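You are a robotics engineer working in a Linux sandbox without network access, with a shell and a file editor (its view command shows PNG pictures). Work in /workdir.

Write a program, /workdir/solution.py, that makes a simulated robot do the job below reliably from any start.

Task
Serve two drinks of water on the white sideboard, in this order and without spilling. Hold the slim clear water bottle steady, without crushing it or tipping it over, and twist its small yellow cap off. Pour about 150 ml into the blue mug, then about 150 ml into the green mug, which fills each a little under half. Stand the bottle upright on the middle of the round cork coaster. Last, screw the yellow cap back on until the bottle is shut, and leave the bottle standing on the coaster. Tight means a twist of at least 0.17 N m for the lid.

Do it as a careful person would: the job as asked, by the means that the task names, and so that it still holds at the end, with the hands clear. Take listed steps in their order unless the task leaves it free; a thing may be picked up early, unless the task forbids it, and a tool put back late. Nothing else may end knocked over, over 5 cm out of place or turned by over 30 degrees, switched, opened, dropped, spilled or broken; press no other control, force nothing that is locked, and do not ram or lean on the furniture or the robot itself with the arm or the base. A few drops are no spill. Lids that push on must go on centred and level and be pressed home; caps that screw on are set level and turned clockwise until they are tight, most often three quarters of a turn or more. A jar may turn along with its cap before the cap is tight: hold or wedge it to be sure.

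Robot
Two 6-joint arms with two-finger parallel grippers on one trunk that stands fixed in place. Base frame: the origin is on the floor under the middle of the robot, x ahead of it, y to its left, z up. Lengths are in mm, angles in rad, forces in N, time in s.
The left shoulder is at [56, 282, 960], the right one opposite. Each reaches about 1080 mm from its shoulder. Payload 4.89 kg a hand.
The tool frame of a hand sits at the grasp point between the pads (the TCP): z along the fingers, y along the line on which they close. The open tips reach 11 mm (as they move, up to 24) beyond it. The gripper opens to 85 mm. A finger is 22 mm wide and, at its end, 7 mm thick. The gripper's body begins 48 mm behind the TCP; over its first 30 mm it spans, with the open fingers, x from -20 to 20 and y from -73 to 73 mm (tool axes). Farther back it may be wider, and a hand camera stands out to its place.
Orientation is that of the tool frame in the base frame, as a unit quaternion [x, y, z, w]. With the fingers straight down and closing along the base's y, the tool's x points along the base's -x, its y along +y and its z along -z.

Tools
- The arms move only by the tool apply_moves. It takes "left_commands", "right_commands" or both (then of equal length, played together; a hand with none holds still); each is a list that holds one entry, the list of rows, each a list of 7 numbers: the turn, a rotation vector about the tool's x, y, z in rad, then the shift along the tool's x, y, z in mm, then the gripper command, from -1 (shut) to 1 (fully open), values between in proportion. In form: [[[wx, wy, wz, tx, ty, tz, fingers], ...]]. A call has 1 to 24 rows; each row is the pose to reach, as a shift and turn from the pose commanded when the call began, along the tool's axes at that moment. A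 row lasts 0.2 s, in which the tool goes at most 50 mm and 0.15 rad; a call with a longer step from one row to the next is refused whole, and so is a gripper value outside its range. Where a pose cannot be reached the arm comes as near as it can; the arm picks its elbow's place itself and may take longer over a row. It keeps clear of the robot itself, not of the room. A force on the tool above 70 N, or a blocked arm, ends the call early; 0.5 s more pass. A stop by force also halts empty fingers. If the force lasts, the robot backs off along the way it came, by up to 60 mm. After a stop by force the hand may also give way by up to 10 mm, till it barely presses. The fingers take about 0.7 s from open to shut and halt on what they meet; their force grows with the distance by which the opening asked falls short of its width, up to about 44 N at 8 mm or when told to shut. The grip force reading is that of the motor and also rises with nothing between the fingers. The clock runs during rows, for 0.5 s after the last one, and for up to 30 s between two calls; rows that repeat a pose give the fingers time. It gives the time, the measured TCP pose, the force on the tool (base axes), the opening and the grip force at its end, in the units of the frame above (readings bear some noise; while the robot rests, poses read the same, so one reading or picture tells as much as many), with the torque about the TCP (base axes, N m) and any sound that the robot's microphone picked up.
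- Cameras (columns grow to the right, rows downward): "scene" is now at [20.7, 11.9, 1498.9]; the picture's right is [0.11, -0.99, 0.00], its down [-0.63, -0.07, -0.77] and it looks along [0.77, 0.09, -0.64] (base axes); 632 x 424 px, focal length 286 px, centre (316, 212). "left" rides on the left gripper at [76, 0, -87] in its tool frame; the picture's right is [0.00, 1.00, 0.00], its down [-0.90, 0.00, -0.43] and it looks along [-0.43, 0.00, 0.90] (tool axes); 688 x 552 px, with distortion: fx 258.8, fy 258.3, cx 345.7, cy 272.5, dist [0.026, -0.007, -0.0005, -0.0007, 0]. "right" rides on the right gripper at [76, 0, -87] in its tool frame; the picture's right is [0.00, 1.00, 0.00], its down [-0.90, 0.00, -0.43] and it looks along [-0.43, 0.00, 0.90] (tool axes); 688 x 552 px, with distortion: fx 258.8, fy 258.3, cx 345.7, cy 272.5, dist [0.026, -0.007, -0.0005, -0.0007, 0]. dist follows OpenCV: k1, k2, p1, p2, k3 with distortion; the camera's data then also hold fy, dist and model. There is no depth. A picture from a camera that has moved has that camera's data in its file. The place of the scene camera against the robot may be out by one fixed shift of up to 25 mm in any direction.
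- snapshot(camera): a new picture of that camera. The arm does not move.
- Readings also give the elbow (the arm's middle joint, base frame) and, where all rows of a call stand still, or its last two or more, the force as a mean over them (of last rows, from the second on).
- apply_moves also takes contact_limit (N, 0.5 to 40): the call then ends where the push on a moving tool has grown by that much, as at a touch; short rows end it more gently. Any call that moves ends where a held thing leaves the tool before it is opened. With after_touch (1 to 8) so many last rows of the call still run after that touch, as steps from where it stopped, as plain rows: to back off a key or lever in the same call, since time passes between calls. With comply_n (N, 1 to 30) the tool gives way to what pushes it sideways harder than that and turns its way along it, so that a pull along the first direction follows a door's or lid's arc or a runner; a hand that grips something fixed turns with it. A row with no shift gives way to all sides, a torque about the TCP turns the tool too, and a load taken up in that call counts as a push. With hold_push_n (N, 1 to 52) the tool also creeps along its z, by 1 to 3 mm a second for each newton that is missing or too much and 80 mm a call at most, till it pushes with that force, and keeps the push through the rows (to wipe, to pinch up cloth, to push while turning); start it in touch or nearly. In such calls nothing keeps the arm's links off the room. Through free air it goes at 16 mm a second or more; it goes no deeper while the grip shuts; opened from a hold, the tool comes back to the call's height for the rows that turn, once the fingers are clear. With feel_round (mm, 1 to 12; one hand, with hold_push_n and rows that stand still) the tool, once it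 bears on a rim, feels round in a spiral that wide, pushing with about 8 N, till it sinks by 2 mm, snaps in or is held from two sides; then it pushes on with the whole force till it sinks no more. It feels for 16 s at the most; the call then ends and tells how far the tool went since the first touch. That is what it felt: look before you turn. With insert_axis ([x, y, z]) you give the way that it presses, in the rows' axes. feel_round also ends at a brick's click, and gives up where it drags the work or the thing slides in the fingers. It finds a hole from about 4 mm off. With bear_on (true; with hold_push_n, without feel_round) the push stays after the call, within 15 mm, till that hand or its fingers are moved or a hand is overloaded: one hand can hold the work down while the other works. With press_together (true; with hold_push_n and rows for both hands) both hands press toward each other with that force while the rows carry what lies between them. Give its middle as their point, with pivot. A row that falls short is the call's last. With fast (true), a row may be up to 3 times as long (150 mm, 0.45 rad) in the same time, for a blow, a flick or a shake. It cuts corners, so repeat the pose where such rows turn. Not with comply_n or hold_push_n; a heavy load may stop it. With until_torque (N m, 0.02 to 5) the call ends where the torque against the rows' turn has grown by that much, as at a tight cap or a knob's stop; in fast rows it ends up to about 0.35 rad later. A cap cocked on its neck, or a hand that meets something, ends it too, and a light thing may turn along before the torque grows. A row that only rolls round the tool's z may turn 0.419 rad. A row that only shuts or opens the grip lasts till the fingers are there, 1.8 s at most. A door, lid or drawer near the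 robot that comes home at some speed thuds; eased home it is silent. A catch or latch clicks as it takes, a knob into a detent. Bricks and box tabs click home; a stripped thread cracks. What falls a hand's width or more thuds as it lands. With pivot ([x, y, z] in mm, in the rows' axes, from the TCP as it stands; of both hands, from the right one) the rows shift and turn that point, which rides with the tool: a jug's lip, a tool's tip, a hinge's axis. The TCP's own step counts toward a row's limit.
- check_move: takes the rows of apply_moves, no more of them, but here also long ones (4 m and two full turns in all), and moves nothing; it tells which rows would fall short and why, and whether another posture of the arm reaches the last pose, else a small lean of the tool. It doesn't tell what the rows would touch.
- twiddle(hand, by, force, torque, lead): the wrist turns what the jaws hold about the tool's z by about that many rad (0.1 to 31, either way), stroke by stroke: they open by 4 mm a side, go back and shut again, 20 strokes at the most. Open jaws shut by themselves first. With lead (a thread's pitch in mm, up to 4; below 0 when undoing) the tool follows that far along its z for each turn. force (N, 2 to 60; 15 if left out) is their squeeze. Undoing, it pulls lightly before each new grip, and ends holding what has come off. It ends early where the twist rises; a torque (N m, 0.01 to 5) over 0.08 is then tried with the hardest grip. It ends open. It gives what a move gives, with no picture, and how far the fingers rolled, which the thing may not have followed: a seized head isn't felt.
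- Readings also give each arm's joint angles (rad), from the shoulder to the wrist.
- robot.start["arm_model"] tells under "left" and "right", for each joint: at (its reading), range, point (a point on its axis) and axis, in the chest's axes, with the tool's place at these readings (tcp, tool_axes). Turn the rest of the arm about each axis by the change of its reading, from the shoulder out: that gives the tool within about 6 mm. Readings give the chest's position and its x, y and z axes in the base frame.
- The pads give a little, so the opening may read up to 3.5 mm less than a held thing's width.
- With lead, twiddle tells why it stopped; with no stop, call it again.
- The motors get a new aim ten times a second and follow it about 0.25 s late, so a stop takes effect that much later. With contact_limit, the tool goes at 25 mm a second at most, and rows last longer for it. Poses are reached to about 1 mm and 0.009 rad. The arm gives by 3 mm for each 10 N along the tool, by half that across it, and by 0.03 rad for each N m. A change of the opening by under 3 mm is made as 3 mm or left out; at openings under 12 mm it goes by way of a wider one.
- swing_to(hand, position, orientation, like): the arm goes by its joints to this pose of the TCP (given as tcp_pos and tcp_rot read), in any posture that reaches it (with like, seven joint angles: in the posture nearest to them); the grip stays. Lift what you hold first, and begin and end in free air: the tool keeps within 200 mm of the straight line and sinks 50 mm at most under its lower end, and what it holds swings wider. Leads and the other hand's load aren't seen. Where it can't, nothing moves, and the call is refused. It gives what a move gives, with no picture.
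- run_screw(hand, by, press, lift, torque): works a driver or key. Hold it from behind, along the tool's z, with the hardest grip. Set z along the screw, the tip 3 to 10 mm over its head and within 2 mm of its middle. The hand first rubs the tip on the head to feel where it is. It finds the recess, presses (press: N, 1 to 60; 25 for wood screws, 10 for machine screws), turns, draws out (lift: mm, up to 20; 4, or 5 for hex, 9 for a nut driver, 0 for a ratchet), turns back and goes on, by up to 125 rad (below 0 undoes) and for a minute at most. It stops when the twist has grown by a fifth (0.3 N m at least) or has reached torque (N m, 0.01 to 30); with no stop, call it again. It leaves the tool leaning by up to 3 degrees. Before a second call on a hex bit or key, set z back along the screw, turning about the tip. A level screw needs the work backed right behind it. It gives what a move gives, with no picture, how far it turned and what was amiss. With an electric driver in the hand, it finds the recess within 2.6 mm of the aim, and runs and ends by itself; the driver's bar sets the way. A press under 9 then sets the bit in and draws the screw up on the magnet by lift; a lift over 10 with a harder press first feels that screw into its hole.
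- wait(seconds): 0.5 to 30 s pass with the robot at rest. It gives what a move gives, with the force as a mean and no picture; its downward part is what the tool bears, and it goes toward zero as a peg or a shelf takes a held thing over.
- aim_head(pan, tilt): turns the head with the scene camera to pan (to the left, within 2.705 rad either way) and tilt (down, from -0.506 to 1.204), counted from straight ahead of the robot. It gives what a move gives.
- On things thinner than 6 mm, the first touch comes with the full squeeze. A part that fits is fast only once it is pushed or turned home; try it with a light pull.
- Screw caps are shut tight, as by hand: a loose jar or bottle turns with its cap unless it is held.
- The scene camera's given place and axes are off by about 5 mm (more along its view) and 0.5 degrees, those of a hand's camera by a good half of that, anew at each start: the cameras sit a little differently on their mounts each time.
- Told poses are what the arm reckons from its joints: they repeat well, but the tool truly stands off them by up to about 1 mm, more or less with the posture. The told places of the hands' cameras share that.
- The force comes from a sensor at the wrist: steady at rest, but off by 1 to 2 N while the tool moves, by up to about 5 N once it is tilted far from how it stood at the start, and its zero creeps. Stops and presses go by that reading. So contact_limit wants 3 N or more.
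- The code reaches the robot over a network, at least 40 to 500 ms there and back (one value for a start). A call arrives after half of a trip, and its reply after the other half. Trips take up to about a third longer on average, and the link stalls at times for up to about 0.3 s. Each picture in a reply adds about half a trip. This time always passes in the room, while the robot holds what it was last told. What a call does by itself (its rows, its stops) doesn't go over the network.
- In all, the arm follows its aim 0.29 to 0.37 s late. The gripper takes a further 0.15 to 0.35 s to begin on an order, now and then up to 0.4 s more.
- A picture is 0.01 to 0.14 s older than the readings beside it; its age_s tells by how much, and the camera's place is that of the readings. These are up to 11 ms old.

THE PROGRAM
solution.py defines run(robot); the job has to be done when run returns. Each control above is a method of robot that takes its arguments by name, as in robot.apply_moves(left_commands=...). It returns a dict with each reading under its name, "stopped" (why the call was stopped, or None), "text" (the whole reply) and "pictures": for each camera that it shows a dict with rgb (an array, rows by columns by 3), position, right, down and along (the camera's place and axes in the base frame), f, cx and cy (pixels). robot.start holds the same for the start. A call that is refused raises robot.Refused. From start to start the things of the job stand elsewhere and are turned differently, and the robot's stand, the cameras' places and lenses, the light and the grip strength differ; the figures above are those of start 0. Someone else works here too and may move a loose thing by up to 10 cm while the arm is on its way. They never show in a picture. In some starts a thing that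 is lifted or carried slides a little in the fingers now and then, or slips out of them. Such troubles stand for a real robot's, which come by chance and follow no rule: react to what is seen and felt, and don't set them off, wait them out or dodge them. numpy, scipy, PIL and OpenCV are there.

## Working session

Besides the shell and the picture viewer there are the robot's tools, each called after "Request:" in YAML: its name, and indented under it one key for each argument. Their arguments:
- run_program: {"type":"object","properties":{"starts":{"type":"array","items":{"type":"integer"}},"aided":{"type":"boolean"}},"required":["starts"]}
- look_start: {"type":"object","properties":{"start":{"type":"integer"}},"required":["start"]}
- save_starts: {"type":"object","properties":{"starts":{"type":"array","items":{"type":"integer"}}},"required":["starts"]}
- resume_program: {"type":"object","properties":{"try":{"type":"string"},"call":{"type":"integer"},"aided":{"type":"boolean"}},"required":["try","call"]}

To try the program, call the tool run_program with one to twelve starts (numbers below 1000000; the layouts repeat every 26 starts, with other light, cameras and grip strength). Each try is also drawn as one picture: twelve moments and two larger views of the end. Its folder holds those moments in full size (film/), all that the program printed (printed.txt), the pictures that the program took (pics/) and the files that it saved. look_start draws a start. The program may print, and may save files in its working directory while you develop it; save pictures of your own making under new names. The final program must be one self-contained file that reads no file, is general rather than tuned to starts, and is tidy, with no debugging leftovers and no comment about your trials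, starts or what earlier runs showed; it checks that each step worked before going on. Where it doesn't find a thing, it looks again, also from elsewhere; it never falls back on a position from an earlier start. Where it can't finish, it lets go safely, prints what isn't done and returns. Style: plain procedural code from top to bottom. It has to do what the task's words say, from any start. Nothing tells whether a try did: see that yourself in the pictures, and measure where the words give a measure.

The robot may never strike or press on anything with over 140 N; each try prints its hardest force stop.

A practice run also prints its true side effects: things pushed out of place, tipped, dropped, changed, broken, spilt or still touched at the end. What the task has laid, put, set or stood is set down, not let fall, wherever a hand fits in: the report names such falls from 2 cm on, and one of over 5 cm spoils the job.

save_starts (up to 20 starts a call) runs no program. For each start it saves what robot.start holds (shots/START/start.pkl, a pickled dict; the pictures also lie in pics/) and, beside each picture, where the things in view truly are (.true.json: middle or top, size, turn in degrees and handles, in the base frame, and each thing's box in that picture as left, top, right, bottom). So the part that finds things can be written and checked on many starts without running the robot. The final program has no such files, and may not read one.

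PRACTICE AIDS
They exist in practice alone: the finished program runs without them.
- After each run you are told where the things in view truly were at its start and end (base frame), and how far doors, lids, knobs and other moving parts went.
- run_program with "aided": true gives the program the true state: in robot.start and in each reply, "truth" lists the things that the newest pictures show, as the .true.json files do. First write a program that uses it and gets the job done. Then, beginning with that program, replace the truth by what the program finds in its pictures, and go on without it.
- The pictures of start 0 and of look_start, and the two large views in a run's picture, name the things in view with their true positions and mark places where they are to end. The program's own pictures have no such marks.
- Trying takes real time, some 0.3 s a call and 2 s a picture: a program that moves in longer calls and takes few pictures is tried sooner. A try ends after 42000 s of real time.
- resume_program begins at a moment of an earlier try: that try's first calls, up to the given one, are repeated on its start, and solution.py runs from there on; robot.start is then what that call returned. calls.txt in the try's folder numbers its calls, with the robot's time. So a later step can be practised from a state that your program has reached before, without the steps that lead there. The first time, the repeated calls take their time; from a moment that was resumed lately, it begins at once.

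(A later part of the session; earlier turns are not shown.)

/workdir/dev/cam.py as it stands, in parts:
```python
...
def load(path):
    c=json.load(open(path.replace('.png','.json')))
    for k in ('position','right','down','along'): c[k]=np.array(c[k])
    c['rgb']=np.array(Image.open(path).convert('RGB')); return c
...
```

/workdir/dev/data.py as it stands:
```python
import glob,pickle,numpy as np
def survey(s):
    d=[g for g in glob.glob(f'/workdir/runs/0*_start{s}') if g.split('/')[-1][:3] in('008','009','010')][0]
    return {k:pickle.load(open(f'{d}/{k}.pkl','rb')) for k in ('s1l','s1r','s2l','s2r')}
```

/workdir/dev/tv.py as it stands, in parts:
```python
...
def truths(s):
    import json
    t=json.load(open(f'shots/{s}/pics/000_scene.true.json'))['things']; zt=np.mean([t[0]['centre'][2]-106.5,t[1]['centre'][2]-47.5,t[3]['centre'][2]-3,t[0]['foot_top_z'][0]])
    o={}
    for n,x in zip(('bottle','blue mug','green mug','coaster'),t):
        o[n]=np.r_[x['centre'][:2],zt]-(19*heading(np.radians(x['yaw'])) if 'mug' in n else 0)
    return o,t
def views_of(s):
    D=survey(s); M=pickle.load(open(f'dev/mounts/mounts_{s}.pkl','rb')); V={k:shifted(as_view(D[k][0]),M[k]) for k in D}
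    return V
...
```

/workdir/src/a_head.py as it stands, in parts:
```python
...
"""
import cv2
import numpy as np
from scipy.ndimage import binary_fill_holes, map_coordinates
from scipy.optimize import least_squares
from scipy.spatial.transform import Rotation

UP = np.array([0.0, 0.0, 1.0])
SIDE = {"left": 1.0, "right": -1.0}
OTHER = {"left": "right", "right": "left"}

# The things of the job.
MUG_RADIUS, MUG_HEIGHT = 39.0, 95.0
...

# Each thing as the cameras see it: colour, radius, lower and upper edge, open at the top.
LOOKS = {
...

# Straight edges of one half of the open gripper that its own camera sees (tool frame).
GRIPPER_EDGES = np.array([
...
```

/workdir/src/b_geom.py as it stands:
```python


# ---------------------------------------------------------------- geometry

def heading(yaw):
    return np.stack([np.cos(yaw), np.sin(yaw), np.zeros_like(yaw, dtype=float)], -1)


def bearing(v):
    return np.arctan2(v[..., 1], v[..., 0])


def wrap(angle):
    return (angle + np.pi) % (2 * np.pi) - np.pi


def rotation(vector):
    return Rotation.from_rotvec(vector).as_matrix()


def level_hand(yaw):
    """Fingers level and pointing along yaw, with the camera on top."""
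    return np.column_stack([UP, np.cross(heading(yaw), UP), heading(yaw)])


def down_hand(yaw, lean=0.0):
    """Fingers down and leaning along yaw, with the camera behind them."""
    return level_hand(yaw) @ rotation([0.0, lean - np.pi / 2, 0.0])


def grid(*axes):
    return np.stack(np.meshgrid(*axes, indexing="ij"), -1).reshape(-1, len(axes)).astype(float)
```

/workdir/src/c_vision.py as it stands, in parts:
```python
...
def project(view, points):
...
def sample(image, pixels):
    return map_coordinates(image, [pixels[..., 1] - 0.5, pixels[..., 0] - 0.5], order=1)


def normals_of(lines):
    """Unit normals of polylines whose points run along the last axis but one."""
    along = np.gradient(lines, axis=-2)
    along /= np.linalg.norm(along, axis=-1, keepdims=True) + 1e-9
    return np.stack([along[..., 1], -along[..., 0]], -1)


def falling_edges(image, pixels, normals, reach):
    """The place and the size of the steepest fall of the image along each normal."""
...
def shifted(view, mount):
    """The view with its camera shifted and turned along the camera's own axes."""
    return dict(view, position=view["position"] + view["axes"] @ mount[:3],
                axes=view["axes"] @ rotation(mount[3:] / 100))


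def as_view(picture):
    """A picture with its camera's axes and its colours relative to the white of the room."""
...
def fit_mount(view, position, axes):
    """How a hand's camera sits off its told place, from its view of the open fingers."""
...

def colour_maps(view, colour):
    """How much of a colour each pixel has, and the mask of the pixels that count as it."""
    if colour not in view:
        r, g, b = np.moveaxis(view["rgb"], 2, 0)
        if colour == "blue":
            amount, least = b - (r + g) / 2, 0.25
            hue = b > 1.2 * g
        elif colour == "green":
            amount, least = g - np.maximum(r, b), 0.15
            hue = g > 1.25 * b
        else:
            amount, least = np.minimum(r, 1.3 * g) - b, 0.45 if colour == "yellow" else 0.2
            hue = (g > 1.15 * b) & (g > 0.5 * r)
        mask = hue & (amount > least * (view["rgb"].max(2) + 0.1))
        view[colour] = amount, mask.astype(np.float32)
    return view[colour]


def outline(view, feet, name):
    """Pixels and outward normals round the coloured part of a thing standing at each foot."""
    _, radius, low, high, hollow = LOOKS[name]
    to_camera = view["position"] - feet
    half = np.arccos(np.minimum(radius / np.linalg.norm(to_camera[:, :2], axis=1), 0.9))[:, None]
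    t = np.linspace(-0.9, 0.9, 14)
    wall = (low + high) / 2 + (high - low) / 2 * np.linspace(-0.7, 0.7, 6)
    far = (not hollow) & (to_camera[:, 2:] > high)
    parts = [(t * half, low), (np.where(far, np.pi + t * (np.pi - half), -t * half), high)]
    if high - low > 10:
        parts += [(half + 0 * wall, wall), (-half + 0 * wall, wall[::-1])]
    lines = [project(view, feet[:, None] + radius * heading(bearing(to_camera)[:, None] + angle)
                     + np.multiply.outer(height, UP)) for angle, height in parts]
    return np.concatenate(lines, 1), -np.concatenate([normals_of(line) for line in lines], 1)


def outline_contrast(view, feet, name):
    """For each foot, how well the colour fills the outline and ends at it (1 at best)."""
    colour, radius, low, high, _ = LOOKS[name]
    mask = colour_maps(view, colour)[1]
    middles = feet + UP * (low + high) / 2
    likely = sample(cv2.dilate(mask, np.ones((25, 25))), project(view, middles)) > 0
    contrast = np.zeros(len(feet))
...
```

View /tmp/m.png

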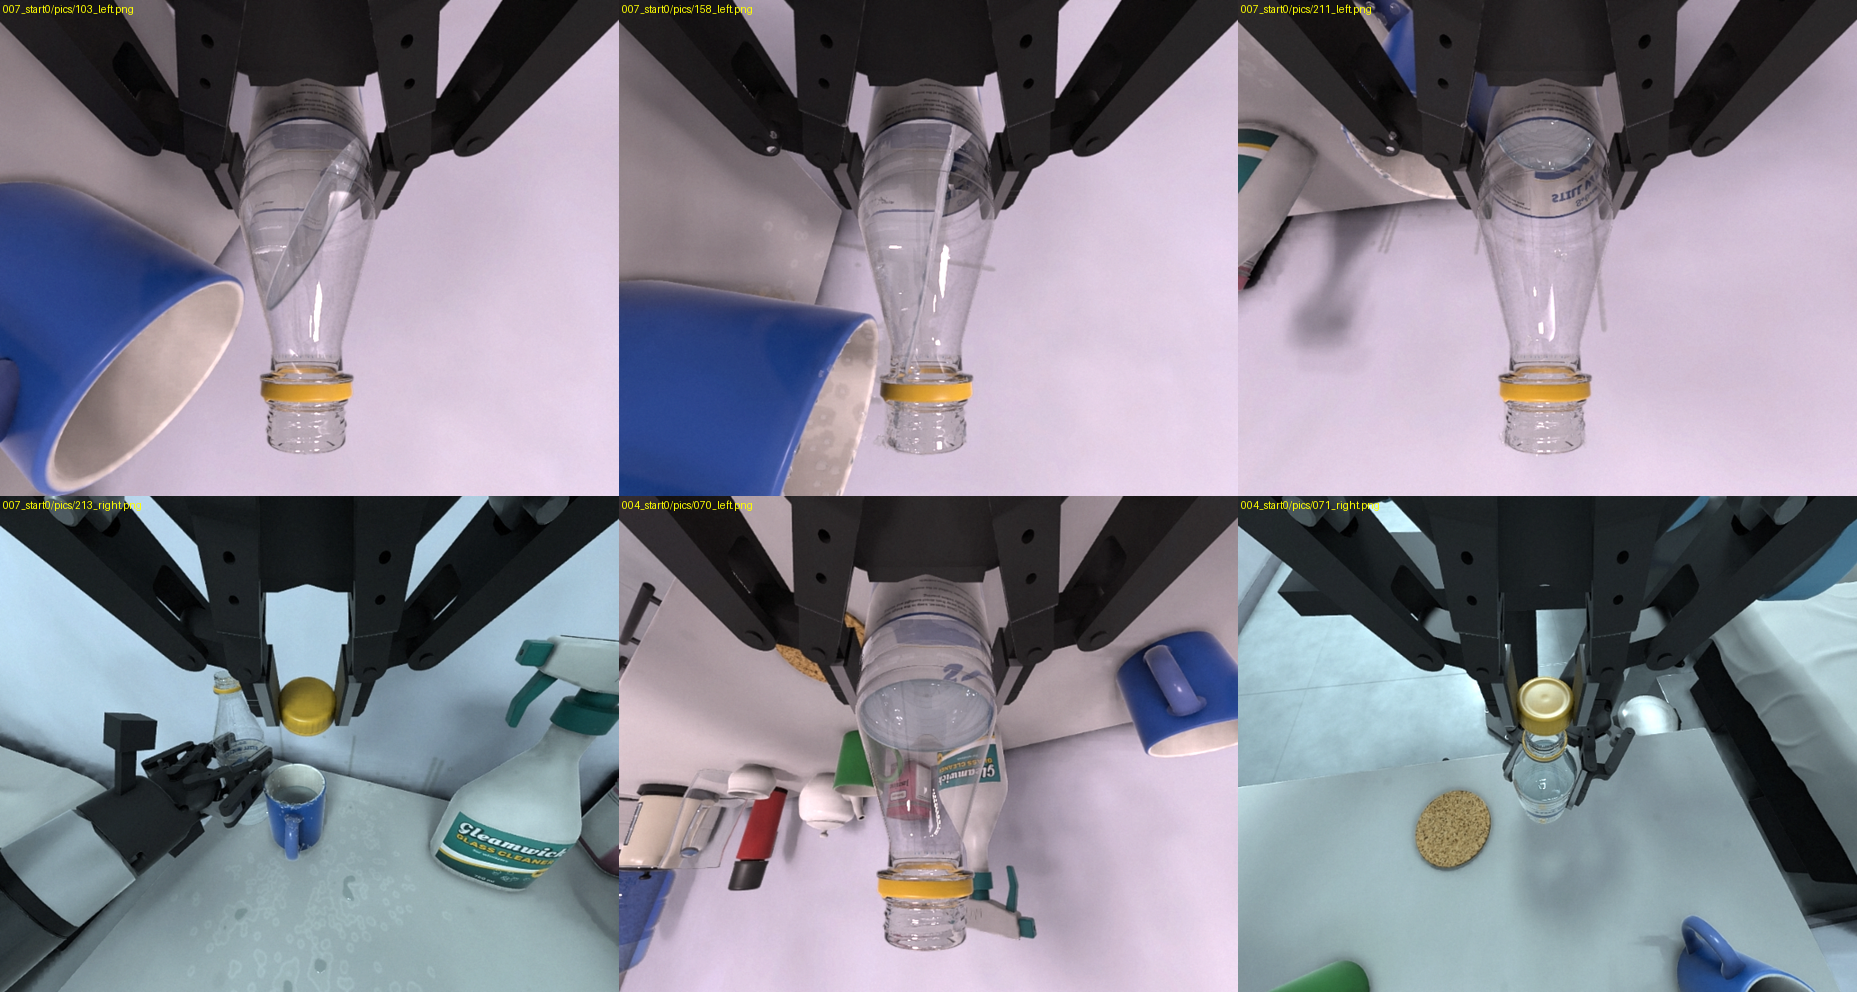

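```bash
cd /workdir && python3 - <<'E'
s=open('src/c_vision.py').read()
a=s.index("def colour_maps"); 
s=s[:a]+'''def colour_maps(view, colour):
    """How much of a colour each pixel has, and the mask of the pixels that count as it."""
    if colour not in view:
        r, g, b = np.moveaxis(view["rgb"], 2, 0)
        if colour == "blue":
            amount, least, hue = b - (r + g) / 2, 0.25, b > 1.2 * g
        elif colour == "green":
            amount, least, hue = g - np.maximum(r, b), 0.15, g > 1.25 * b
        elif colour == "teal":
            amount, least, hue = np.minimum(g, b) - r, 0.2, (g < 1.25 * b) & (b < 1.25 * g)
        elif colour == "pink":
            amount, least, hue = r - g, 0.15, (b > 0.95 * g) & (g > 0.38 * r)
        else:
            amount, hue = np.minimum(r, 1.3 * g) - b, (g > 1.15 * b) & (g > 0.5 * r) & (r > 0.8 * g)
            least = 0.45 if colour == "yellow" else 0.2
        mask = hue & (amount > least * (view["rgb"].max(2) + 0.1))
        view[colour] = amount, mask.astype(np.float32)
    return view[colour]


def outline(view, feet, name):
    """Pixels and outward normals round the coloured part of a thing standing at each foot."""
    _, heights, radii, hollow = LOOKS[name]
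    low, high = heights
    to_camera = view["position"] - feet
    half = np.arccos(np.minimum(radii[0] / np.linalg.norm(to_camera[:, :2], axis=1), 0.9))[:, None]
    t = np.linspace(-0.9, 0.9, 14)
    wall = (low + high) / 2 + (high - low) * np.linspace(-0.3, 0.3, 5)
    far = (not hollow) & (to_camera[:, 2:] > high)
    parts = [(t * half, low), (np.where(far, np.pi + t * (np.pi - half), -t * half), high),
             (half + 0 * wall, wall), (-half + 0 * wall, wall[::-1])]
    lines = []
    for angle, height in parts:
        radius = np.interp(height, heights, radii)[..., None]
        spokes = radius * heading(bearing(to_camera)[:, None] + angle)
        lines.append(project(view, feet[:, None] + spokes + np.multiply.outer(height, UP)))
    return np.concatenate(lines, 1), -np.concatenate([normals_of(line) for line in lines], 1)


def outline_contrast(view, feet, name):
    """For each foot, how well the colour fills the outline and ends at it (1 at best)."""
    colour, heights, radii, _ = LOOKS[name]
    mask = colour_maps(view, colour)[1]
    middles = feet + UP * np.mean(heights)
    likely = sample(cv2.dilate(mask, np.ones((41, 41))), project(view, middles)) > 0
    contrast = np.zeros(len(feet))
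    if likely.any():
        pixels, normals = outline(view, feet[likely], name)
        scale = view["f"] / np.linalg.norm(middles[likely] - view["position"], axis=1)
        step = normals * scale[:, None, None] * radii[0] / 10
        inside = np.maximum(sample(mask, pixels - step), sample(mask, pixels - 2 * step))
        contrast[likely] = (inside - sample(mask, pixels + 2 * step + normals)).mean(1)
    return contrast


def fit_outline(views, foot, name, free_height):
    """Refine a foot by the colour's edges. Also gives the share of the outline that fits."""
    start = foot
    for reach in (8, 4, 3):
        found = []
        for view in views:
            amount, mask = colour_maps(view, LOOKS[name][0])
            pixels, normals = (part[0] for part in outline(view, foot[None], name))
            seen, size = falling_edges(amount, pixels, normals, reach)
            good = (size > 0.03) & (sample(mask, seen - 1.5 * normals) > 0.4)
            found.append((view, seen, normals, good))

        def misfits(p):
            return [((outline(view, p[None], name)[0][0] - seen) * normals).sum(1)[good]
                    for view, seen, normals, good in found]

        free = np.array([1.0, 1.0, free_height])
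        fit = least_squares(lambda d: np.concatenate(misfits(start + d * free) + [0.02 * d]),
                            foot - start, loss="soft_l1", f_scale=0.3)
        foot = start + fit.x * free
    return foot, max((abs(off) < 2.5).sum() for off in misfits(foot)) / len(pixels)


def find(views, name, feet, free_height=False):
    """The foot of a thing, searched for among the given places, or None."""
    contrast = np.array([outline_contrast(view, feet, name) for view in views])
    best = contrast.sum(0).argmax()
    showing = [view for view, value in zip(views, contrast[:, best]) if value > 0.4]
    if not showing:
        return None
    foot, share = fit_outline(showing, feet[best], name, free_height)
    return foot if share >= 0.55 else None


def find_by_colour(views, colour, patches):
    """Which of several sets of points shows a colour best, and the share of it that does."""
    shares = np.array([sample(colour_maps(view, colour)[1], project(view, patches)).mean(1)
                       for view in views])
    best = shares.sum(0).argmax()
    return best, shares[:, best].max()


def find_handle(views, name, foot):
    """The direction in which a mug's handle points."""
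    ways = heading(np.arange(0, 2 * np.pi, 0.1))
    bow = np.linspace(-1.3, 1.3, 15)[:, None]
    points = foot + (44 + 28 * np.cos(bow)) * ways[:, None] + (53 + 27 * np.sin(bow)) * UP
    body = foot + (MUG_RADIUS + 2) * ways + np.array([0, MUG_HEIGHT])[:, None, None] * UP
    votes = np.zeros(len(ways))
    for view in views:
        evidence = colour_maps(view, LOOKS[name][0])[1] - 0.3
        hull = cv2.convexHull(project(view, body).reshape(-1, 2).astype(np.int32))
        votes += sample(cv2.fillConvexPoly(evidence, hull, 0), project(view, points)).mean(1)
    return ways[votes.argmax()]


def find_sideboard(views, height):
    """The front left corner and the axes of the sideboard's top, from its straight edges."""
    ahead, across, deep = np.arange(400, 1350, 5), np.arange(-500, 800, 5), BOARD_DEPTH // 5
    flat = grid(ahead, across, [height]).reshape(len(ahead), len(across), 3)
    fits = []
    for yaw in np.arange(-0.3, 0.3, 0.008):
        axes = rotation(UP * yaw)
        tops = np.log([0.15 + sample(view["rgb"][..., 1], project(view, flat @ axes.T))
                       for view in views])
        long_edges = np.minimum(abs(np.gradient(tops, axis=1)), 0.05).mean((0, 2))
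        pairs = long_edges[:-deep] + long_edges[deep:]
        front = pairs.argmax()
        ends = np.minimum(abs(np.gradient(tops[:, front:front + deep], axis=2)), 0.05).mean((0, 1))
        left = ((ends - np.roll(ends, 4)) * (across > 0)).argmax()
        fits.append((pairs[front], axes @ flat[front, left], axes))
    return max(fits, key=lambda fit: fit[0])[1:]


def find_clutter(views, corner, axes):
    """Boxes round the coloured things that stand along the wall."""
    places = grid(np.arange(BOARD_DEPTH / 2, BOARD_DEPTH - 20, 4), np.arange(-750, 0, 4), [0])
    boxes = []
    for colour, marks, size in CLUTTER:
        best, share = find_by_colour(views, colour, corner + (places[:, None] + marks) @ axes.T)
        if share > 0.25:
            boxes.append([*places[best, :2], *size])
    return boxes
'''
open('src/c_vision.py','w').write(s)
s=open('src/b_geom.py').read()
s+='''

def around(point, reach, step, heights=(0,)):
    span = np.arange(-reach, reach + 0.1, step)
    return point + grid(span, span, heights)
'''
open('src/b_geom.py','w').write(s)
s=open('src/a_head.py').read()
a=s.index("# Each thing as the cameras"); b=s.index("# Straight edges")
s=s[:a]+'''# The coloured part of each thing: colour, lower and upper edge, radii there, open at the top.
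LOOKS = {
    "blue mug": ("blue", (2.0, 96.5), (35.6, 39.0), True),
    "green mug": ("green", (2.0, 96.5), (35.6, 39.0), True),
    "coaster": ("cork", (2.0, 6.0), (49.4, 49.4), False),
    "shut bottle": ("yellow", (196.5, 215.5), (15.2, 15.5), False),
    "open bottle": ("yellow", (196.0, 201.0), (15.2, 15.2), False),
    "cap": ("yellow", (0.0, 12.5), (15.7, 15.5), False),
}

# Boxes in the frame of the sideboard's top (x toward the wall, y to the left, from its front left
# corner): middle x and y, half sizes along x and y, rounding, height.
BOARD_DEPTH = 450
BOARD = [225, -750, 225, 750, 0, 0]
WALL = [550, 0, 100, 2000, 0, 2000]
TEA_CORNER = [[345, -1030, 105, 465, 0, 150], [280, -1125, 170, 375, 0, 70],
              [265, -1185, 185, 315, 0, 290]]

# The spray bottle and the tin: colour, points that show it, and the last four figures of a box.
CLUTTER = [
    ("teal", [[-26, y, z] for y in range(-40, 41, 16) for z in (20, 45, 70)]
     + [[0, y, z] for y in (-10, 0, 10) for z in (205, 212, 219)], [12, 42, 22, 275]),
    ("pink", [[x, y, z] for x in (-34, 0, 34) for y in (-34, 0, 34) for z in (8, 60, 110)],
     [28, 28, 18, 118]),
]

'''+s[b:]
s=s.replace("binary_fill_holes, ","")
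open('src/a_head.py','w').write(s)
s=open('dev/tv.py').read().replace("('bottle','blue","('shut bottle','blue")
open('dev/tv.py','w').write(s)
E
cat > dev/t2.py <<'E'
from tv import *
E={}; W={}
for s in range(26):
    V=list(views_of(s).values()); T,t=truths(s); D=survey(s); t0=time.time()
    feet=grid(np.arange(450,1200,8),np.arange(-750,750,8),np.arange(740,920,10))
    fs=[find(V,n,feet,True) for n in ('coaster',)]
    z=np.median([f[2] for f in fs if f is not None]); t1=time.time()
    corner,axes=find_sideboard(V,z); t2=time.time()
    feet=corner+grid(np.arange(0,450,4),np.arange(-1000,0,4),[0])@axes.T
    o=f'{s} z {z-T["coaster"][2]:.1f} '; F={}; H={}
    for n,p in T.items():
        f=find(V,n,feet,True); E.setdefault(n,[]).append(f-p)
        f=find(V,n,feet); E.setdefault(n+' fixed',[]).append(f-p); F[n]=f
        if 'mug' in n:
            H[n]=find_handle(V,n,f)
            o+=' h %.0f'%np.degrees(wrap(bearing(H[n])-np.radians(t[1 if 'blue' in n else 2]['yaw'])))
    B=find_clutter(V,corner,axes); W[s]=dict(corner=corner,axes=axes,things=F,handles=H,clutter=B)
    al=D['s2r'][2]+D['s2l'][2]+D['s1r'][2]
    sp=[x for x in al if x['name']=='spray bottle']; tin=[x for x in al if x.get('size',[0])[0]==82]
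    print(o,[b[:2] for b in np.array(B)],[b[:2]-((x[0]['centre']-corner)@axes)[:2] if x else None for b,x in zip(B,(sp,tin))],'t %.1f %.1f %.1f'%(t1-t0,t2-t1,time.time()-t2),corner@axes)
np.set_printoptions(precision=2)
for k,e in E.items(): print(k,np.mean(e,0),np.std(e,0),abs(np.array(e)).max(0))
pickle.dump(W,open('dev/worlds.pkl','wb'))
E
python3 dev/t2.py
```

```text
0 z 1.2  h 2 h 1 [array([ 349., -370.]), array([ 429., -542.])] [array([ 4.5, -3.6]), None] t 1.4 1.3 2.1 [635. 295. 823.]
1 z -1.1  h -1 h -0 [array([ 349., -374.]), array([ 345., -514.])] [array([ 8.3, -4.9]), array([-6.5,  6.2])] t 1.1 1.4 1.7 [595.  325.  823.1]
2 z 2.7  h 0 h -2 [array([ 349., -370.]), array([ 409., -542.])] [array([ 7.9, -3. ]), None] t 1.3 1.3 1.9 [670.  380.  821.9]
3 z 2.0  h -1 h 1 [array([ 345., -362.]), array([ 349., -470.])] [array([2.2, 3.8]), array([-4. ,  6.4])] t 1.2 1.3 1.8 [605.  390.  814.2]
4 z 1.2  h 2 h -3 [array([ 353., -370.]), array([ 393., -550.])] [array([9.4, 0.2]), None] t 1.2 1.3 2.0 [660.  380.  814.9]
5 z 1.1  h -2 h -3 [array([ 353., -370.]), array([ 393., -542.])] [array([ 9.1, -3. ]), None] t 1.4 1.3 1.8 [655.  350.  815.8]
6 z -0.2  h 37 h 1 [array([ 353., -370.]), array([ 353., -506.])] [array([11.7,  2. ]), array([ 1.6, -2.4])] t 1.2 1.3 2.0 [650.  315.  812.1]
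7 z -1.7  h 2 h 2 [array([ 349., -374.]), array([ 413., -546.])] [array([ 6. , -4.6]), None] t 1.8 1.3 2.0 [650.  310.  811.1]
8 z 0.7  h -1 h 1 [array([ 349., -374.]), array([ 353., -478.])] [array([ 4. , -0.4]), array([-1.6,  6.8])] t 1.7 1.4 2.1 [625.  365.  815.4]
9 z 2.9  h 1 h 2 [array([ 345., -370.]), array([ 353., -482.])] [array([2.3, 1.4]), array([1.3, 0.1])] t 1.2 1.3 2.0 [630.  325.  815.6]
10 z -1.5  h 1 h -0 [array([ 349., -366.]), array([ 429., -546.])] [array([7.8, 4.2]), array([6.2, 3.6])] t 1.1 1.3 1.7 [600.  370.  810.3]
11 z 0.0  h -3 h 2 [array([ 349., -370.]), array([ 357., -486.])] [array([ 8.5, -0.3]), array([ 6.7, -0.9])] t 1.1 1.2 1.8 [615.  375.  819.3]
12 z 3.8  h 1 h 1 [array([ 341., -366.]), array([ 349., -598.])] [array([-2.4, -1.9]), array([-6. , -4.7])] t 0.9 1.2 1.7 [585.  285.  829.5]
13 z -0.5  h 2 h 3 [array([ 353., -374.]), array([ 353., -582.])] [array([ 9.9, -5.2]), None] t 1.3 1.3 1.8 [675.  380.  816.8]
14 z -0.5  h 3 h 0 [array([ 353., -362.]), array([ 361., -506.])] [None, array([ 4.6, -1.9])] t 1.3 1.3 1.8 [650.  340.  827.3]
15 z -0.4  h 1 h -2 [array([ 349., -370.]), array([ 353., -474.])] [array([ 6.5, -2.9]), None] t 1.3 1.2 1.9 [645.  310.  824.8]
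16 z 3.0  h -1 h 3 [array([ 349., -370.]), array([ 349., -490.])] [None, None] t 1.5 1.2 1.9 [665.  325.  817.3]
17 z 0.9  h -3 h 0 [array([ 349., -370.]), array([ 357., -498.])] [array([ 3.9, -2.1]), array([ 1.3, -5.2])] t 1.2 1.1 1.8 [630.  400.  829.1]
18 z 0.1  h -1 h -3 [array([ 345., -370.]), array([ 353., -498.])] [array([ 3.1, -0.2]), array([0.4, 0.4])] t 1.2 1.3 1.8 [590.  315.  810.8]
19 z 1.9  h -2 h -2 [array([ 349., -370.]), array([ 353., -502.])] [array([5.5, 1.1]), array([-1. ,  1.8])] t 1.3 1.3 2.0 [635.  355.  813.7]
20 z 2.1  h 0 h -2 [array([ 353., -370.]), array([ 385., -542.])] [array([ 7.1, -1.3]), None] t 1.2 1.1 1.9 [680.  380.  829.3]
21 z -2.3  h -1 h 1 [array([ 353., -370.]), array([ 349., -506.])] [array([11.3, -1.5]), array([-2.5,  6.3])] t 1.0 1.3 1.8 [635.  395.  825.5]
22 z 0.0  h -1 h -2 [array([ 353., -378.]), array([ 353., -506.])] [None, None] t 1.6 1.3 2.0 [675.  310.  814.3]
23 z 1.5  h 0 h 0 [array([ 349., -366.]), array([ 417., -542.])] [array([ 7.4, -0.7]), array([1.3, 2.5])] t 1.2 1.2 1.8 [630.  325.  819.8]
24 z -0.5  h 2 h -2 [array([ 349., -370.]), array([ 413., -550.])] [array([ 6.1, -2.6]), None] t 1.2 1.2 1.6 [615.  350.  820.3]
25 z 1.5  h -2 h 2 [array([ 349., -370.]), array([ 353., -622.])] [array([ 6.7, -0.1]), array([-0.5, -1. ])] t 1.2 1.2 1.7 [630.  385.  830.2]
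shut bottle [ 2.23  0.18 -0.81] [7.93 0.88 4.22] [36.21  2.68 19.34]
shut bottle fixed [0.39 0.14 0.69] [2.73 0.91 1.52] [11.23  2.11  3.78]
blue mug [-0.2  -0.    1.56] [1.17 1.08 1.57] [2.13 2.4  4.85]
blue mug fixed [0.25 0.36 0.69] [1.57 1.19 1.52] [3.72 2.77 3.78]
green mug [-0.07  0.5   1.92] [1.   1.15 1.08] [2.63 3.   3.97]
green mug fixed [0.53 0.62 0.69] [1.13 1.1  1.52] [3.46 3.21 3.78]
coaster [-0.14  0.05  0.69] [0.94 0.66 1.52] [1.94 1.55 3.78]
coaster fixed [-0.14  0.05  0.69] [0.94 0.66 1.52] [1.94 1.55 3.78]
```

```bash
cd /workdir && grep -n "twiddle\|come off" runs/004_start0/printed.txt | cut -c1-400 | head -5; sed -n 1,60p dev/e2.py | cut -c1-200 | head -50; sed -n 40,60p runs/004_start0/calls.txt | cut -c1-200
```

```text
112:stopped: it has come off its thread and is still held
113:twiddled [{'name': 'still water bottle', 'centre': [724.0, 72.0, 928.0], 'yaw': 117.0, 'tilt': 0, 'foot_top_z': [822.0, 1035.0]}, {'name': 'lid', 'centre': [725.0, 72.0, 1040.0], 'yaw': 49.0, 'tilt': 1, 'foot_top_z': [1033.0, 1047.0]}, {'name': 'lid', 'centre': [1077.0, -161.0, 929.0], 'yaw': -80.0, 'tilt': 0, 'foot_top_z': [920.0, 938.0]}]
def weigh(robot,hand,tag,s=2):
    r=note(robot.wait(seconds=s)); print(tag,r['t'],r[hand+'_mean force'],r[hand+'_torque'],r[hand+'_tcp_pos'])
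def tr(tag):
    print(tag,[ {k:v for k,v in x.items() if k!='size'} for x in S['r']['truth'] if x['name'] in('lid','still water bottle')])
def run(robot):
    note(robot.start)
    b = truth(robot.start,'bottle')[0]
    c = np.array(b['centre']); zt = b['foot_top_z'][0]
    r = swing(robot,'left',[560,300,1200],side_R(-0.4,0.0),True)
    yaw=-0.5
    g = np.array([c[0],c[1],zt+112])
    move(robot,'left',g-120*heading(yaw),side_R(yaw))
    move(robot,'left',g,side_R(yaw),step=20)
    move(robot,'left',g,side_R(yaw),step=20)
    for s in (0.5,0.5,1,1,2,2,4,4): weigh(robot,'left','zero %s'%s,s)
    for w in (72,66,63,60):
        grip(robot,'left',w,3); show('grip %d'%w,'left')
    tr('gripped')
    snap(robot,'left','b1')
    rows(robot,'left',[[0,0,0,k*5,0,0] for k in range(1,5)]); show('lift','left')
    for s in (0.5,0.5,1,1,2,2,4,4): weigh(robot,'left','full %s'%s,s)
    tr('lifted')
    rows(robot,'left',[[0,0,0,-k*2,0,0] for k in range(1,14)],contact_limit=3); show('down','left'); print(S['r']['text'])
    tr('down')
    top=np.array([c[0],c[1],zt+216])
    move(robot,'right',top+UP*80,down_R(0.6),grip=50)
    snap(robot,'right','b2')
    move(robot,'right',top+UP*11,down_R(0.6),step=15)
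    move(robot,'right',top+UP*11,down_R(0.6),step=15); show('at cap','right')
    snap(robot,'left','b3')
    for w in (36,32,29,26):
        grip(robot,'right',w,3); show('cap %d'%w,'right')
    snap(robot,'left','b4');snap(robot,'right','b5')
    tr('cap gripped')
    for k in range(12):
        rows(robot,'right',[[0,0,-0.05 if k<4 else -0.2,0,0,0]]); show('turn','right'); show('    ','left'); tr('')
    r=note(robot.twiddle(hand='right',by=-12,force=25,lead=-3)); print(r['text']); tr('twiddled')
    snap(robot,'left','b6');snap(robot,'right','b7')
    rows(robot,'right',[[0,0,0,0,0,-k*3] for k in range(1,8)],contact_limit=6); show('up','right'); tr('up')
    snap(robot,'left','b8');snap(robot,'right','b9')
40 80.5 s apply_moves
41 81.6 s apply_moves
42 83.4 s apply_moves
43 84.6 s apply_moves
44 85.7 s apply_moves
45 86.8 s apply_moves
46 87.9 s apply_moves
47 89.0 s apply_moves
48 90.1 s apply_moves
49 91.2 s apply_moves
50 92.3 s apply_moves
51 111.1 s twiddle
52 111.3 s snapshot
53 111.7 s snapshot
54 114.1 s apply_moves
55 114.3 s snapshot
56 114.7 s snapshot
```

```bash
cd /workdir && python3 - <<'E'
s=open('src/b_geom.py').read()
s=s.replace('''    return np.column_stack([UP, np.cross(heading(yaw), UP), heading(yaw)])''','''    ahead = heading(yaw)
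    return np.stack([UP + 0 * ahead, np.cross(ahead, UP), ahead], -1)''')
s=s.replace('''def level_hand(''','''def turn_between(axes, other):
    """The turn from some axes to others, as a rotation vector in the first."""
    return Rotation.from_matrix(axes.T @ other).as_rotvec()


def level_hand(''')
open('src/b_geom.py','w').write(s)
s=open('src/a_head.py').read()
a=s.index("# The things of the job."); b=s.index("# The coloured part")
s=s[:a]+'''DRINK = 150.0
POUR_RATE = 36.0
TIGHT = 0.25

# The things of the job.
MUGS = ("blue mug", "green mug")
MUG_RADIUS, MUG_HEIGHT = 39.0, 95.0
COASTER_HEIGHT = 6.0
CAP_SEAT = 203.3
LIP_HEIGHT, LIP_RADIUS = 213.0, 10.9
BOTTLE_INSIDE = ((2, 4, 12, 128, 140, 188, LIP_HEIGHT), (0, 26, 31.4, 31.4, 29, LIP_RADIUS, LIP_RADIUS))
BOTTLE_GRAMS = 25.0
GRIP_HEIGHT = 112.0
STANDOFF = 70.0

# The room that each thing takes up, as cylinders: shift toward the handle, radius, height.
BULK = {
    "blue mug": [(0, 39, 95), (48, 12, 88), (66, 12, 84)],
    "green mug": [(0, 39, 95), (48, 12, 88), (66, 12, 84)],
    "coaster": [(0, 50, 6)],
    "cap": [(0, 16, 13)],
}

'''+s[b:]
s+='''
# The arms.
SHOULDER = {"left": np.array([60.0, 420.0, 960.0]), "right": np.array([60.0, -420.0, 960.0])}
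UPPER_ARM, FOREARM, ARM_OFFSET, WRIST_LINK, HAND_LENGTH = 425.0, 392.0, 133.5, 100.0, 242.0

# Balls (x, y, z, radius) that cover a hand, in its tool frame, and the bottle, from its foot.
HAND_BALLS = np.array(
    [[0, side * y, z, radius] for side in (-1, 1) for y, z, radius in
     ((46, 2, 13), (50, -22, 15), (61, -47, 14), (46, -70, 16), (25, -60, 19))]
    + [[-36, y, z, 27] for y in (-14, 14) for z in (-88, -110)]
    + [[0, 0, z, 42] for z in (-98, -125, -155, -185, -215)]
    + [[0, 0, -242, 58], [76, 0, -97, 23]], float)
BOTTLE_BALLS = np.array(
    [[10, y, z, 10] for y, z in ((-23, 0), (23, 0), (0, -23), (0, 23))]
    + [[x, 0, 0, radius] for x, radius in
       ((32, 33), (55, 33), (78, 33), (101, 33), (125, 33), (152, 25), (175, 17), (199, 17))], float)

# Places from which the left hand's camera overlooks the sideboard: position, yaw, lean.
# The right hand's are their mirror images.
LOOKOUTS = [([730, 210, 1240], -0.1, 0.1), ([580, 270, 1240], -0.25, 0.3),
            ([700, 430, 1240], -0.3, 0.25), ([560, 150, 1270], 0.0, 0.45)]
SAFE_HEIGHT = 370.0
'''
open('src/a_head.py','w').write(s)
E
cat > src/d_plan.py <<'E'


# ---------------------------------------------------------------- planning

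def is_level(axes):
    return axes[..., 2, 2] > -0.5


def arm_posture(hand, positions, axes):
    """The joint angles for tool poses, and the reach to spare (below 0: out of reach)."""
    side, fingers = SIDE[hand], axes[..., 2]
    flip = np.where(is_level(axes), -1.0, 1.0)
    wrist = positions - HAND_LENGTH * fingers - SHOULDER[hand]
    radius = np.linalg.norm(wrist[..., :2], axis=-1)
    yaw = bearing(wrist) + side * np.arcsin(np.minimum(ARM_OFFSET / radius, 1))
    across = heading(yaw + np.pi / 2)
    link = np.cross(fingers, across)
    sine = np.linalg.norm(link, axis=-1)
    link = link * (flip / sine)[..., None]
    end = wrist - WRIST_LINK * link
    out, up = (end * heading(yaw)).sum(-1), end[..., 2]
    stretch = np.hypot(out, up)
    cosine = (stretch ** 2 - UPPER_ARM ** 2 - FOREARM ** 2) / (2 * UPPER_ARM * FOREARM)
    elbow = np.arccos(np.clip(cosine, -1, 1))
    lift = np.arctan2(out, up) - np.arctan2(np.sin(elbow), UPPER_ARM / FOREARM + np.cos(elbow))
    pitch = lift + elbow + np.arctan2(link[..., 2], (link * heading(yaw)).sum(-1))
    bend = flip * np.arccos(-side * (fingers * across).sum(-1))
    roll = -side * np.arctan2((link * axes[..., 1]).sum(-1), -(link * axes[..., 0]).sum(-1))
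    spare = np.min([UPPER_ARM + FOREARM - stretch, radius - 250, 300 * (sine - 0.4)], axis=0)
    return np.stack([-side * yaw, lift, 0 * lift, elbow, pitch, bend, roll], -1), spare


def on_board(job, points):
    return (points - job["corner"]) @ job["board axes"]


def board_places(job, ahead, across):
    return job["corner"] + grid(ahead, across, [0]) @ job["board axes"].T


def gaps(job, positions, axes, balls):
    """For each pose, ball and obstacle: how far the ball's middle is beside it and above it."""
    boxes = [BOARD, WALL, *TEA_CORNER, *job["clutter"]]
    for name, foot in job["places"].items():
        for shift, radius, height in BULK.get(name, []):
            x, y, _ = on_board(job, foot + shift * job["handles"].get(name, 0))
            boxes.append([x, y, 0, 0, radius, height])
    boxes = np.array(boxes)
    middles = on_board(job, positions[..., None, :] + balls[:, :3] @ np.swapaxes(axes, -1, -2))
    outside = np.maximum(abs(middles[..., None, :2] - boxes[:, :2]) - boxes[:, 2:4], 0)
    beside = np.hypot(outside[..., 0], outside[..., 1]) - boxes[:, 4]
    return np.maximum(beside, 0), middles[..., 2:] - boxes[:, 5]


def room_at(job, hand, positions, axes, balls):
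    """For each pose, the least of the reach to spare and the gaps to things on the sideboard."""
    beside, above = gaps(job, positions, axes, balls)
    gap = np.hypot(beside, np.maximum(above, 0))[..., 1:] - balls[:, 3:]
    return np.minimum(gap.min((-1, -2)), arm_posture(hand, positions, axes)[1])


def lift_needed(job, positions, axes, balls, margin):
    """For each pose, how far it has to rise to clear everything by a margin."""
    beside, above = gaps(job, positions, axes, balls)
    overlap = (balls[:, 3:] + margin) ** 2 - beside ** 2
    return np.where(overlap > 0, np.sqrt(abs(overlap)) - above, -np.inf).max((-1, -2))


def laden_balls(foot):
    """The balls of a hand and of the bottle that it holds with its foot at this place."""
    return np.vstack([HAND_BALLS, BOTTLE_BALLS + [*foot, 0]])


def plan_side_grip(job, hand, foot):
    """The yaw at which a level hand best gets to and from a standing bottle, and its room."""
    turns = np.linspace(-1, 1, 41)
    yaws = bearing(foot - SHOULDER[hand]) + turns
    backs = np.linspace(0, STANDOFF, 3)[:, None, None] * heading(yaws)
    room = room_at(job, hand, foot + UP * GRIP_HEIGHT - backs, level_hand(yaws), HAND_BALLS).min(0)
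    best = (np.minimum(room, 30) - 8 * abs(turns)).argmax()
    return yaws[best], room[best]


def cap_grip(foot, yaw, lean):
    """The pose in which the finger tips hold a cap whose lower edge is at this foot."""
    axes = down_hand(yaw, lean)
    return foot + UP * (2.5 + 11 * np.sin(lean)) - 22 * axes[..., 2], axes


def room_over_cap(job, foot, lean=0.0, half_stroke=np.pi):
    yaws = bearing(foot - SHOULDER["right"]) + np.linspace(-half_stroke, half_stroke, 9)
    return room_at(job, "right", *cap_grip(foot + UP * 10, yaws, lean), HAND_BALLS).min()


def plan_twist(job, foot):
    """The least lean, and half a stroke, with which the right hand can turn a cap there."""
    for lean, half_stroke in ((0.0, 1.5), (0.2, 0.8), (0.3, 0.7), (0.4, 0.6), (0.52, 0.5)):
        if min(room_over_cap(job, foot + UP * rise, lean, half_stroke) for rise in (-10, 30)) > 6:
            return lean, half_stroke
    raise RuntimeError("the right hand can't reach the top of the bottle")


def free_spot(job, near, room_for):
    """A bare spot on the front of the sideboard, near a point, that leaves the hands room."""
    spots = board_places(job, np.arange(60, 241, 30), np.arange(-750, -59, 30))
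    bare = gaps(job, spots, np.eye(3), np.zeros((1, 4)))[0][..., 1:].min((-1, -2)) - 35
    room = np.minimum(bare, [room_for(spot) for spot in spots])
    best = (np.minimum(room, 30) - 0.02 * np.linalg.norm(spots - near, axis=1)).argmax()
    need(room[best] > 3, "there is no free spot on the sideboard")
    return spots[best]


def plan_route(job, goal, goal_axes):
    """Poses that carry the upright bottle to a pose, low and round things or else over them."""
    hand = job["holder"]
    start, start_axes = tool_pose(job, hand)
    balls = laden_balls(job["hold"])
    ends, end_axes = np.array([start, goal]), np.array([start_axes, goal_axes])
    wanted = min(room_at(job, hand, ends + UP * 10, end_axes, balls).min(), 20)
    turns = wrap(bearing(end_axes[..., 2]) - bearing(ends - SHOULDER[hand]))
    vias = board_places(job, np.arange(40, 341, 60), np.arange(-760, -39, 60))
    vias = np.vstack([ends.mean(0), vias])
    flat = np.concatenate([np.linspace(start, vias, 16)[:-1], np.linspace(vias, goal, 16)])
    flat[..., 2] = job["corner"][2] - job["hold"][0]
    gone = np.linalg.norm(np.diff(flat, axis=0, prepend=flat[:1]), axis=2).cumsum(0) + 1e-6
    axes = level_hand(bearing(flat - SHOULDER[hand]) + np.interp(gone / gone[-1], [0, 1], turns))
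    routes = []
    for height in (28, 75, 125, 170):
        path = flat + UP * height
        room = room_at(job, hand, path, axes, balls).min(0)
        cost = gone[-1] + 3 * height + 100 * np.maximum(wanted - room, 0)
        best = cost.argmin()
        routes.append((cost[best], room[best], list(zip(path[:, best], axes[:, best]))))
    _, room, poses = min(routes, key=lambda route: route[0])
    need(room > 1, "there is no clear way for the bottle")
    return poses + [(goal, goal_axes)]


def water_left(tilt, head):
    """What the tilted bottle holds when the water stands so high above the low point of its lip."""
    along = np.arange(0.5, LIP_HEIGHT)
    radius = np.interp(along, *BOTTLE_INSIDE)
    shore = LIP_RADIUS + ((along - LIP_HEIGHT) * np.cos(tilt) - head) / np.sin(tilt)
    angle = 2 * np.arccos(np.clip(shore / radius, -1, 1))
    return (radius ** 2 * (angle - np.sin(angle))).sum() / 2000


def tilt_for(water, rate):
    """The tilt at which a bottle with this much water runs at a rate (ml/s), as over a weir."""
    tilts = np.linspace(1.9, 0.5, 141)
    return np.interp(water, [water_left(tilt, np.sqrt(rate / 0.318)) for tilt in tilts], tilts)


def pour_poses(job, name, yaw, way, tilts, margin=9.0):
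    """Poses that tilt the bottle sideways to a mug, its lip as low as can be, and their heights."""
    steps = np.linspace(0, 1.8, 46)
    upright = level_hand(yaw)
    lip = job["hold"] + [LIP_HEIGHT, way * LIP_RADIUS, 0]

    def at_rim(angles):
        axes = upright @ rotation(np.outer(way * angles, [0, 0, 1]))
        back = np.outer(np.interp(angles, [0, 0.8], [80, 12]), way * upright[:, 1])
        return job["places"][name] + UP * MUG_HEIGHT - back - axes @ lip, axes

    lifts = lift_needed(job, *at_rim(steps), laden_balls(job["hold"]), margin)
    lifts = np.interp(tilts, steps, np.maximum.accumulate(lifts[::-1])[::-1])
    positions, axes = at_rim(np.asarray(tilts))
    return positions + np.outer(lifts, UP), axes, lifts


def plan_pour(job, name):
    """The yaw of the hand and the way of its roll that give the water the shortest fall."""
    hand = job["holder"]
    tilts = [0, 0.4, 0.8, tilt_for(job["water"], 0), tilt_for(job["water"] - DRINK, POUR_RATE)]
    plans = []
    for turn, way in grid(np.linspace(-1, 1, 41), [-1, 1]):
        yaw = bearing(job["places"][name] - SHOULDER[hand]) + turn
        positions, axes, lifts = pour_poses(job, name, yaw, way, tilts)
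        roomy_lifts = pour_poses(job, name, yaw, way, tilts, 22.0)[2]
        spare = arm_posture(hand, positions, axes)[1].min()
        if spare > 4 and lifts[-1] < 90:
            cost = lifts[3:].sum() + 0.1 * (lifts + roomy_lifts).sum() + 10 * abs(turn)
            plans.append((cost - 0.5 * min(spare, 30), yaw, way))
    return min(plans)[1:] if plans else None
E
cat > src/e_move.py <<'E'


# ---------------------------------------------------------------- moving

def need(condition, trouble):
    if not condition:
        raise RuntimeError(trouble)


def reading(job, hand, name):
    return np.array(job["now"][f"{hand}_{name}"])


def tool_pose(job, hand):
    axes = Rotation.from_quat(reading(job, hand, "tcp_rot")).as_matrix()
    return reading(job, hand, "tcp_pos"), axes


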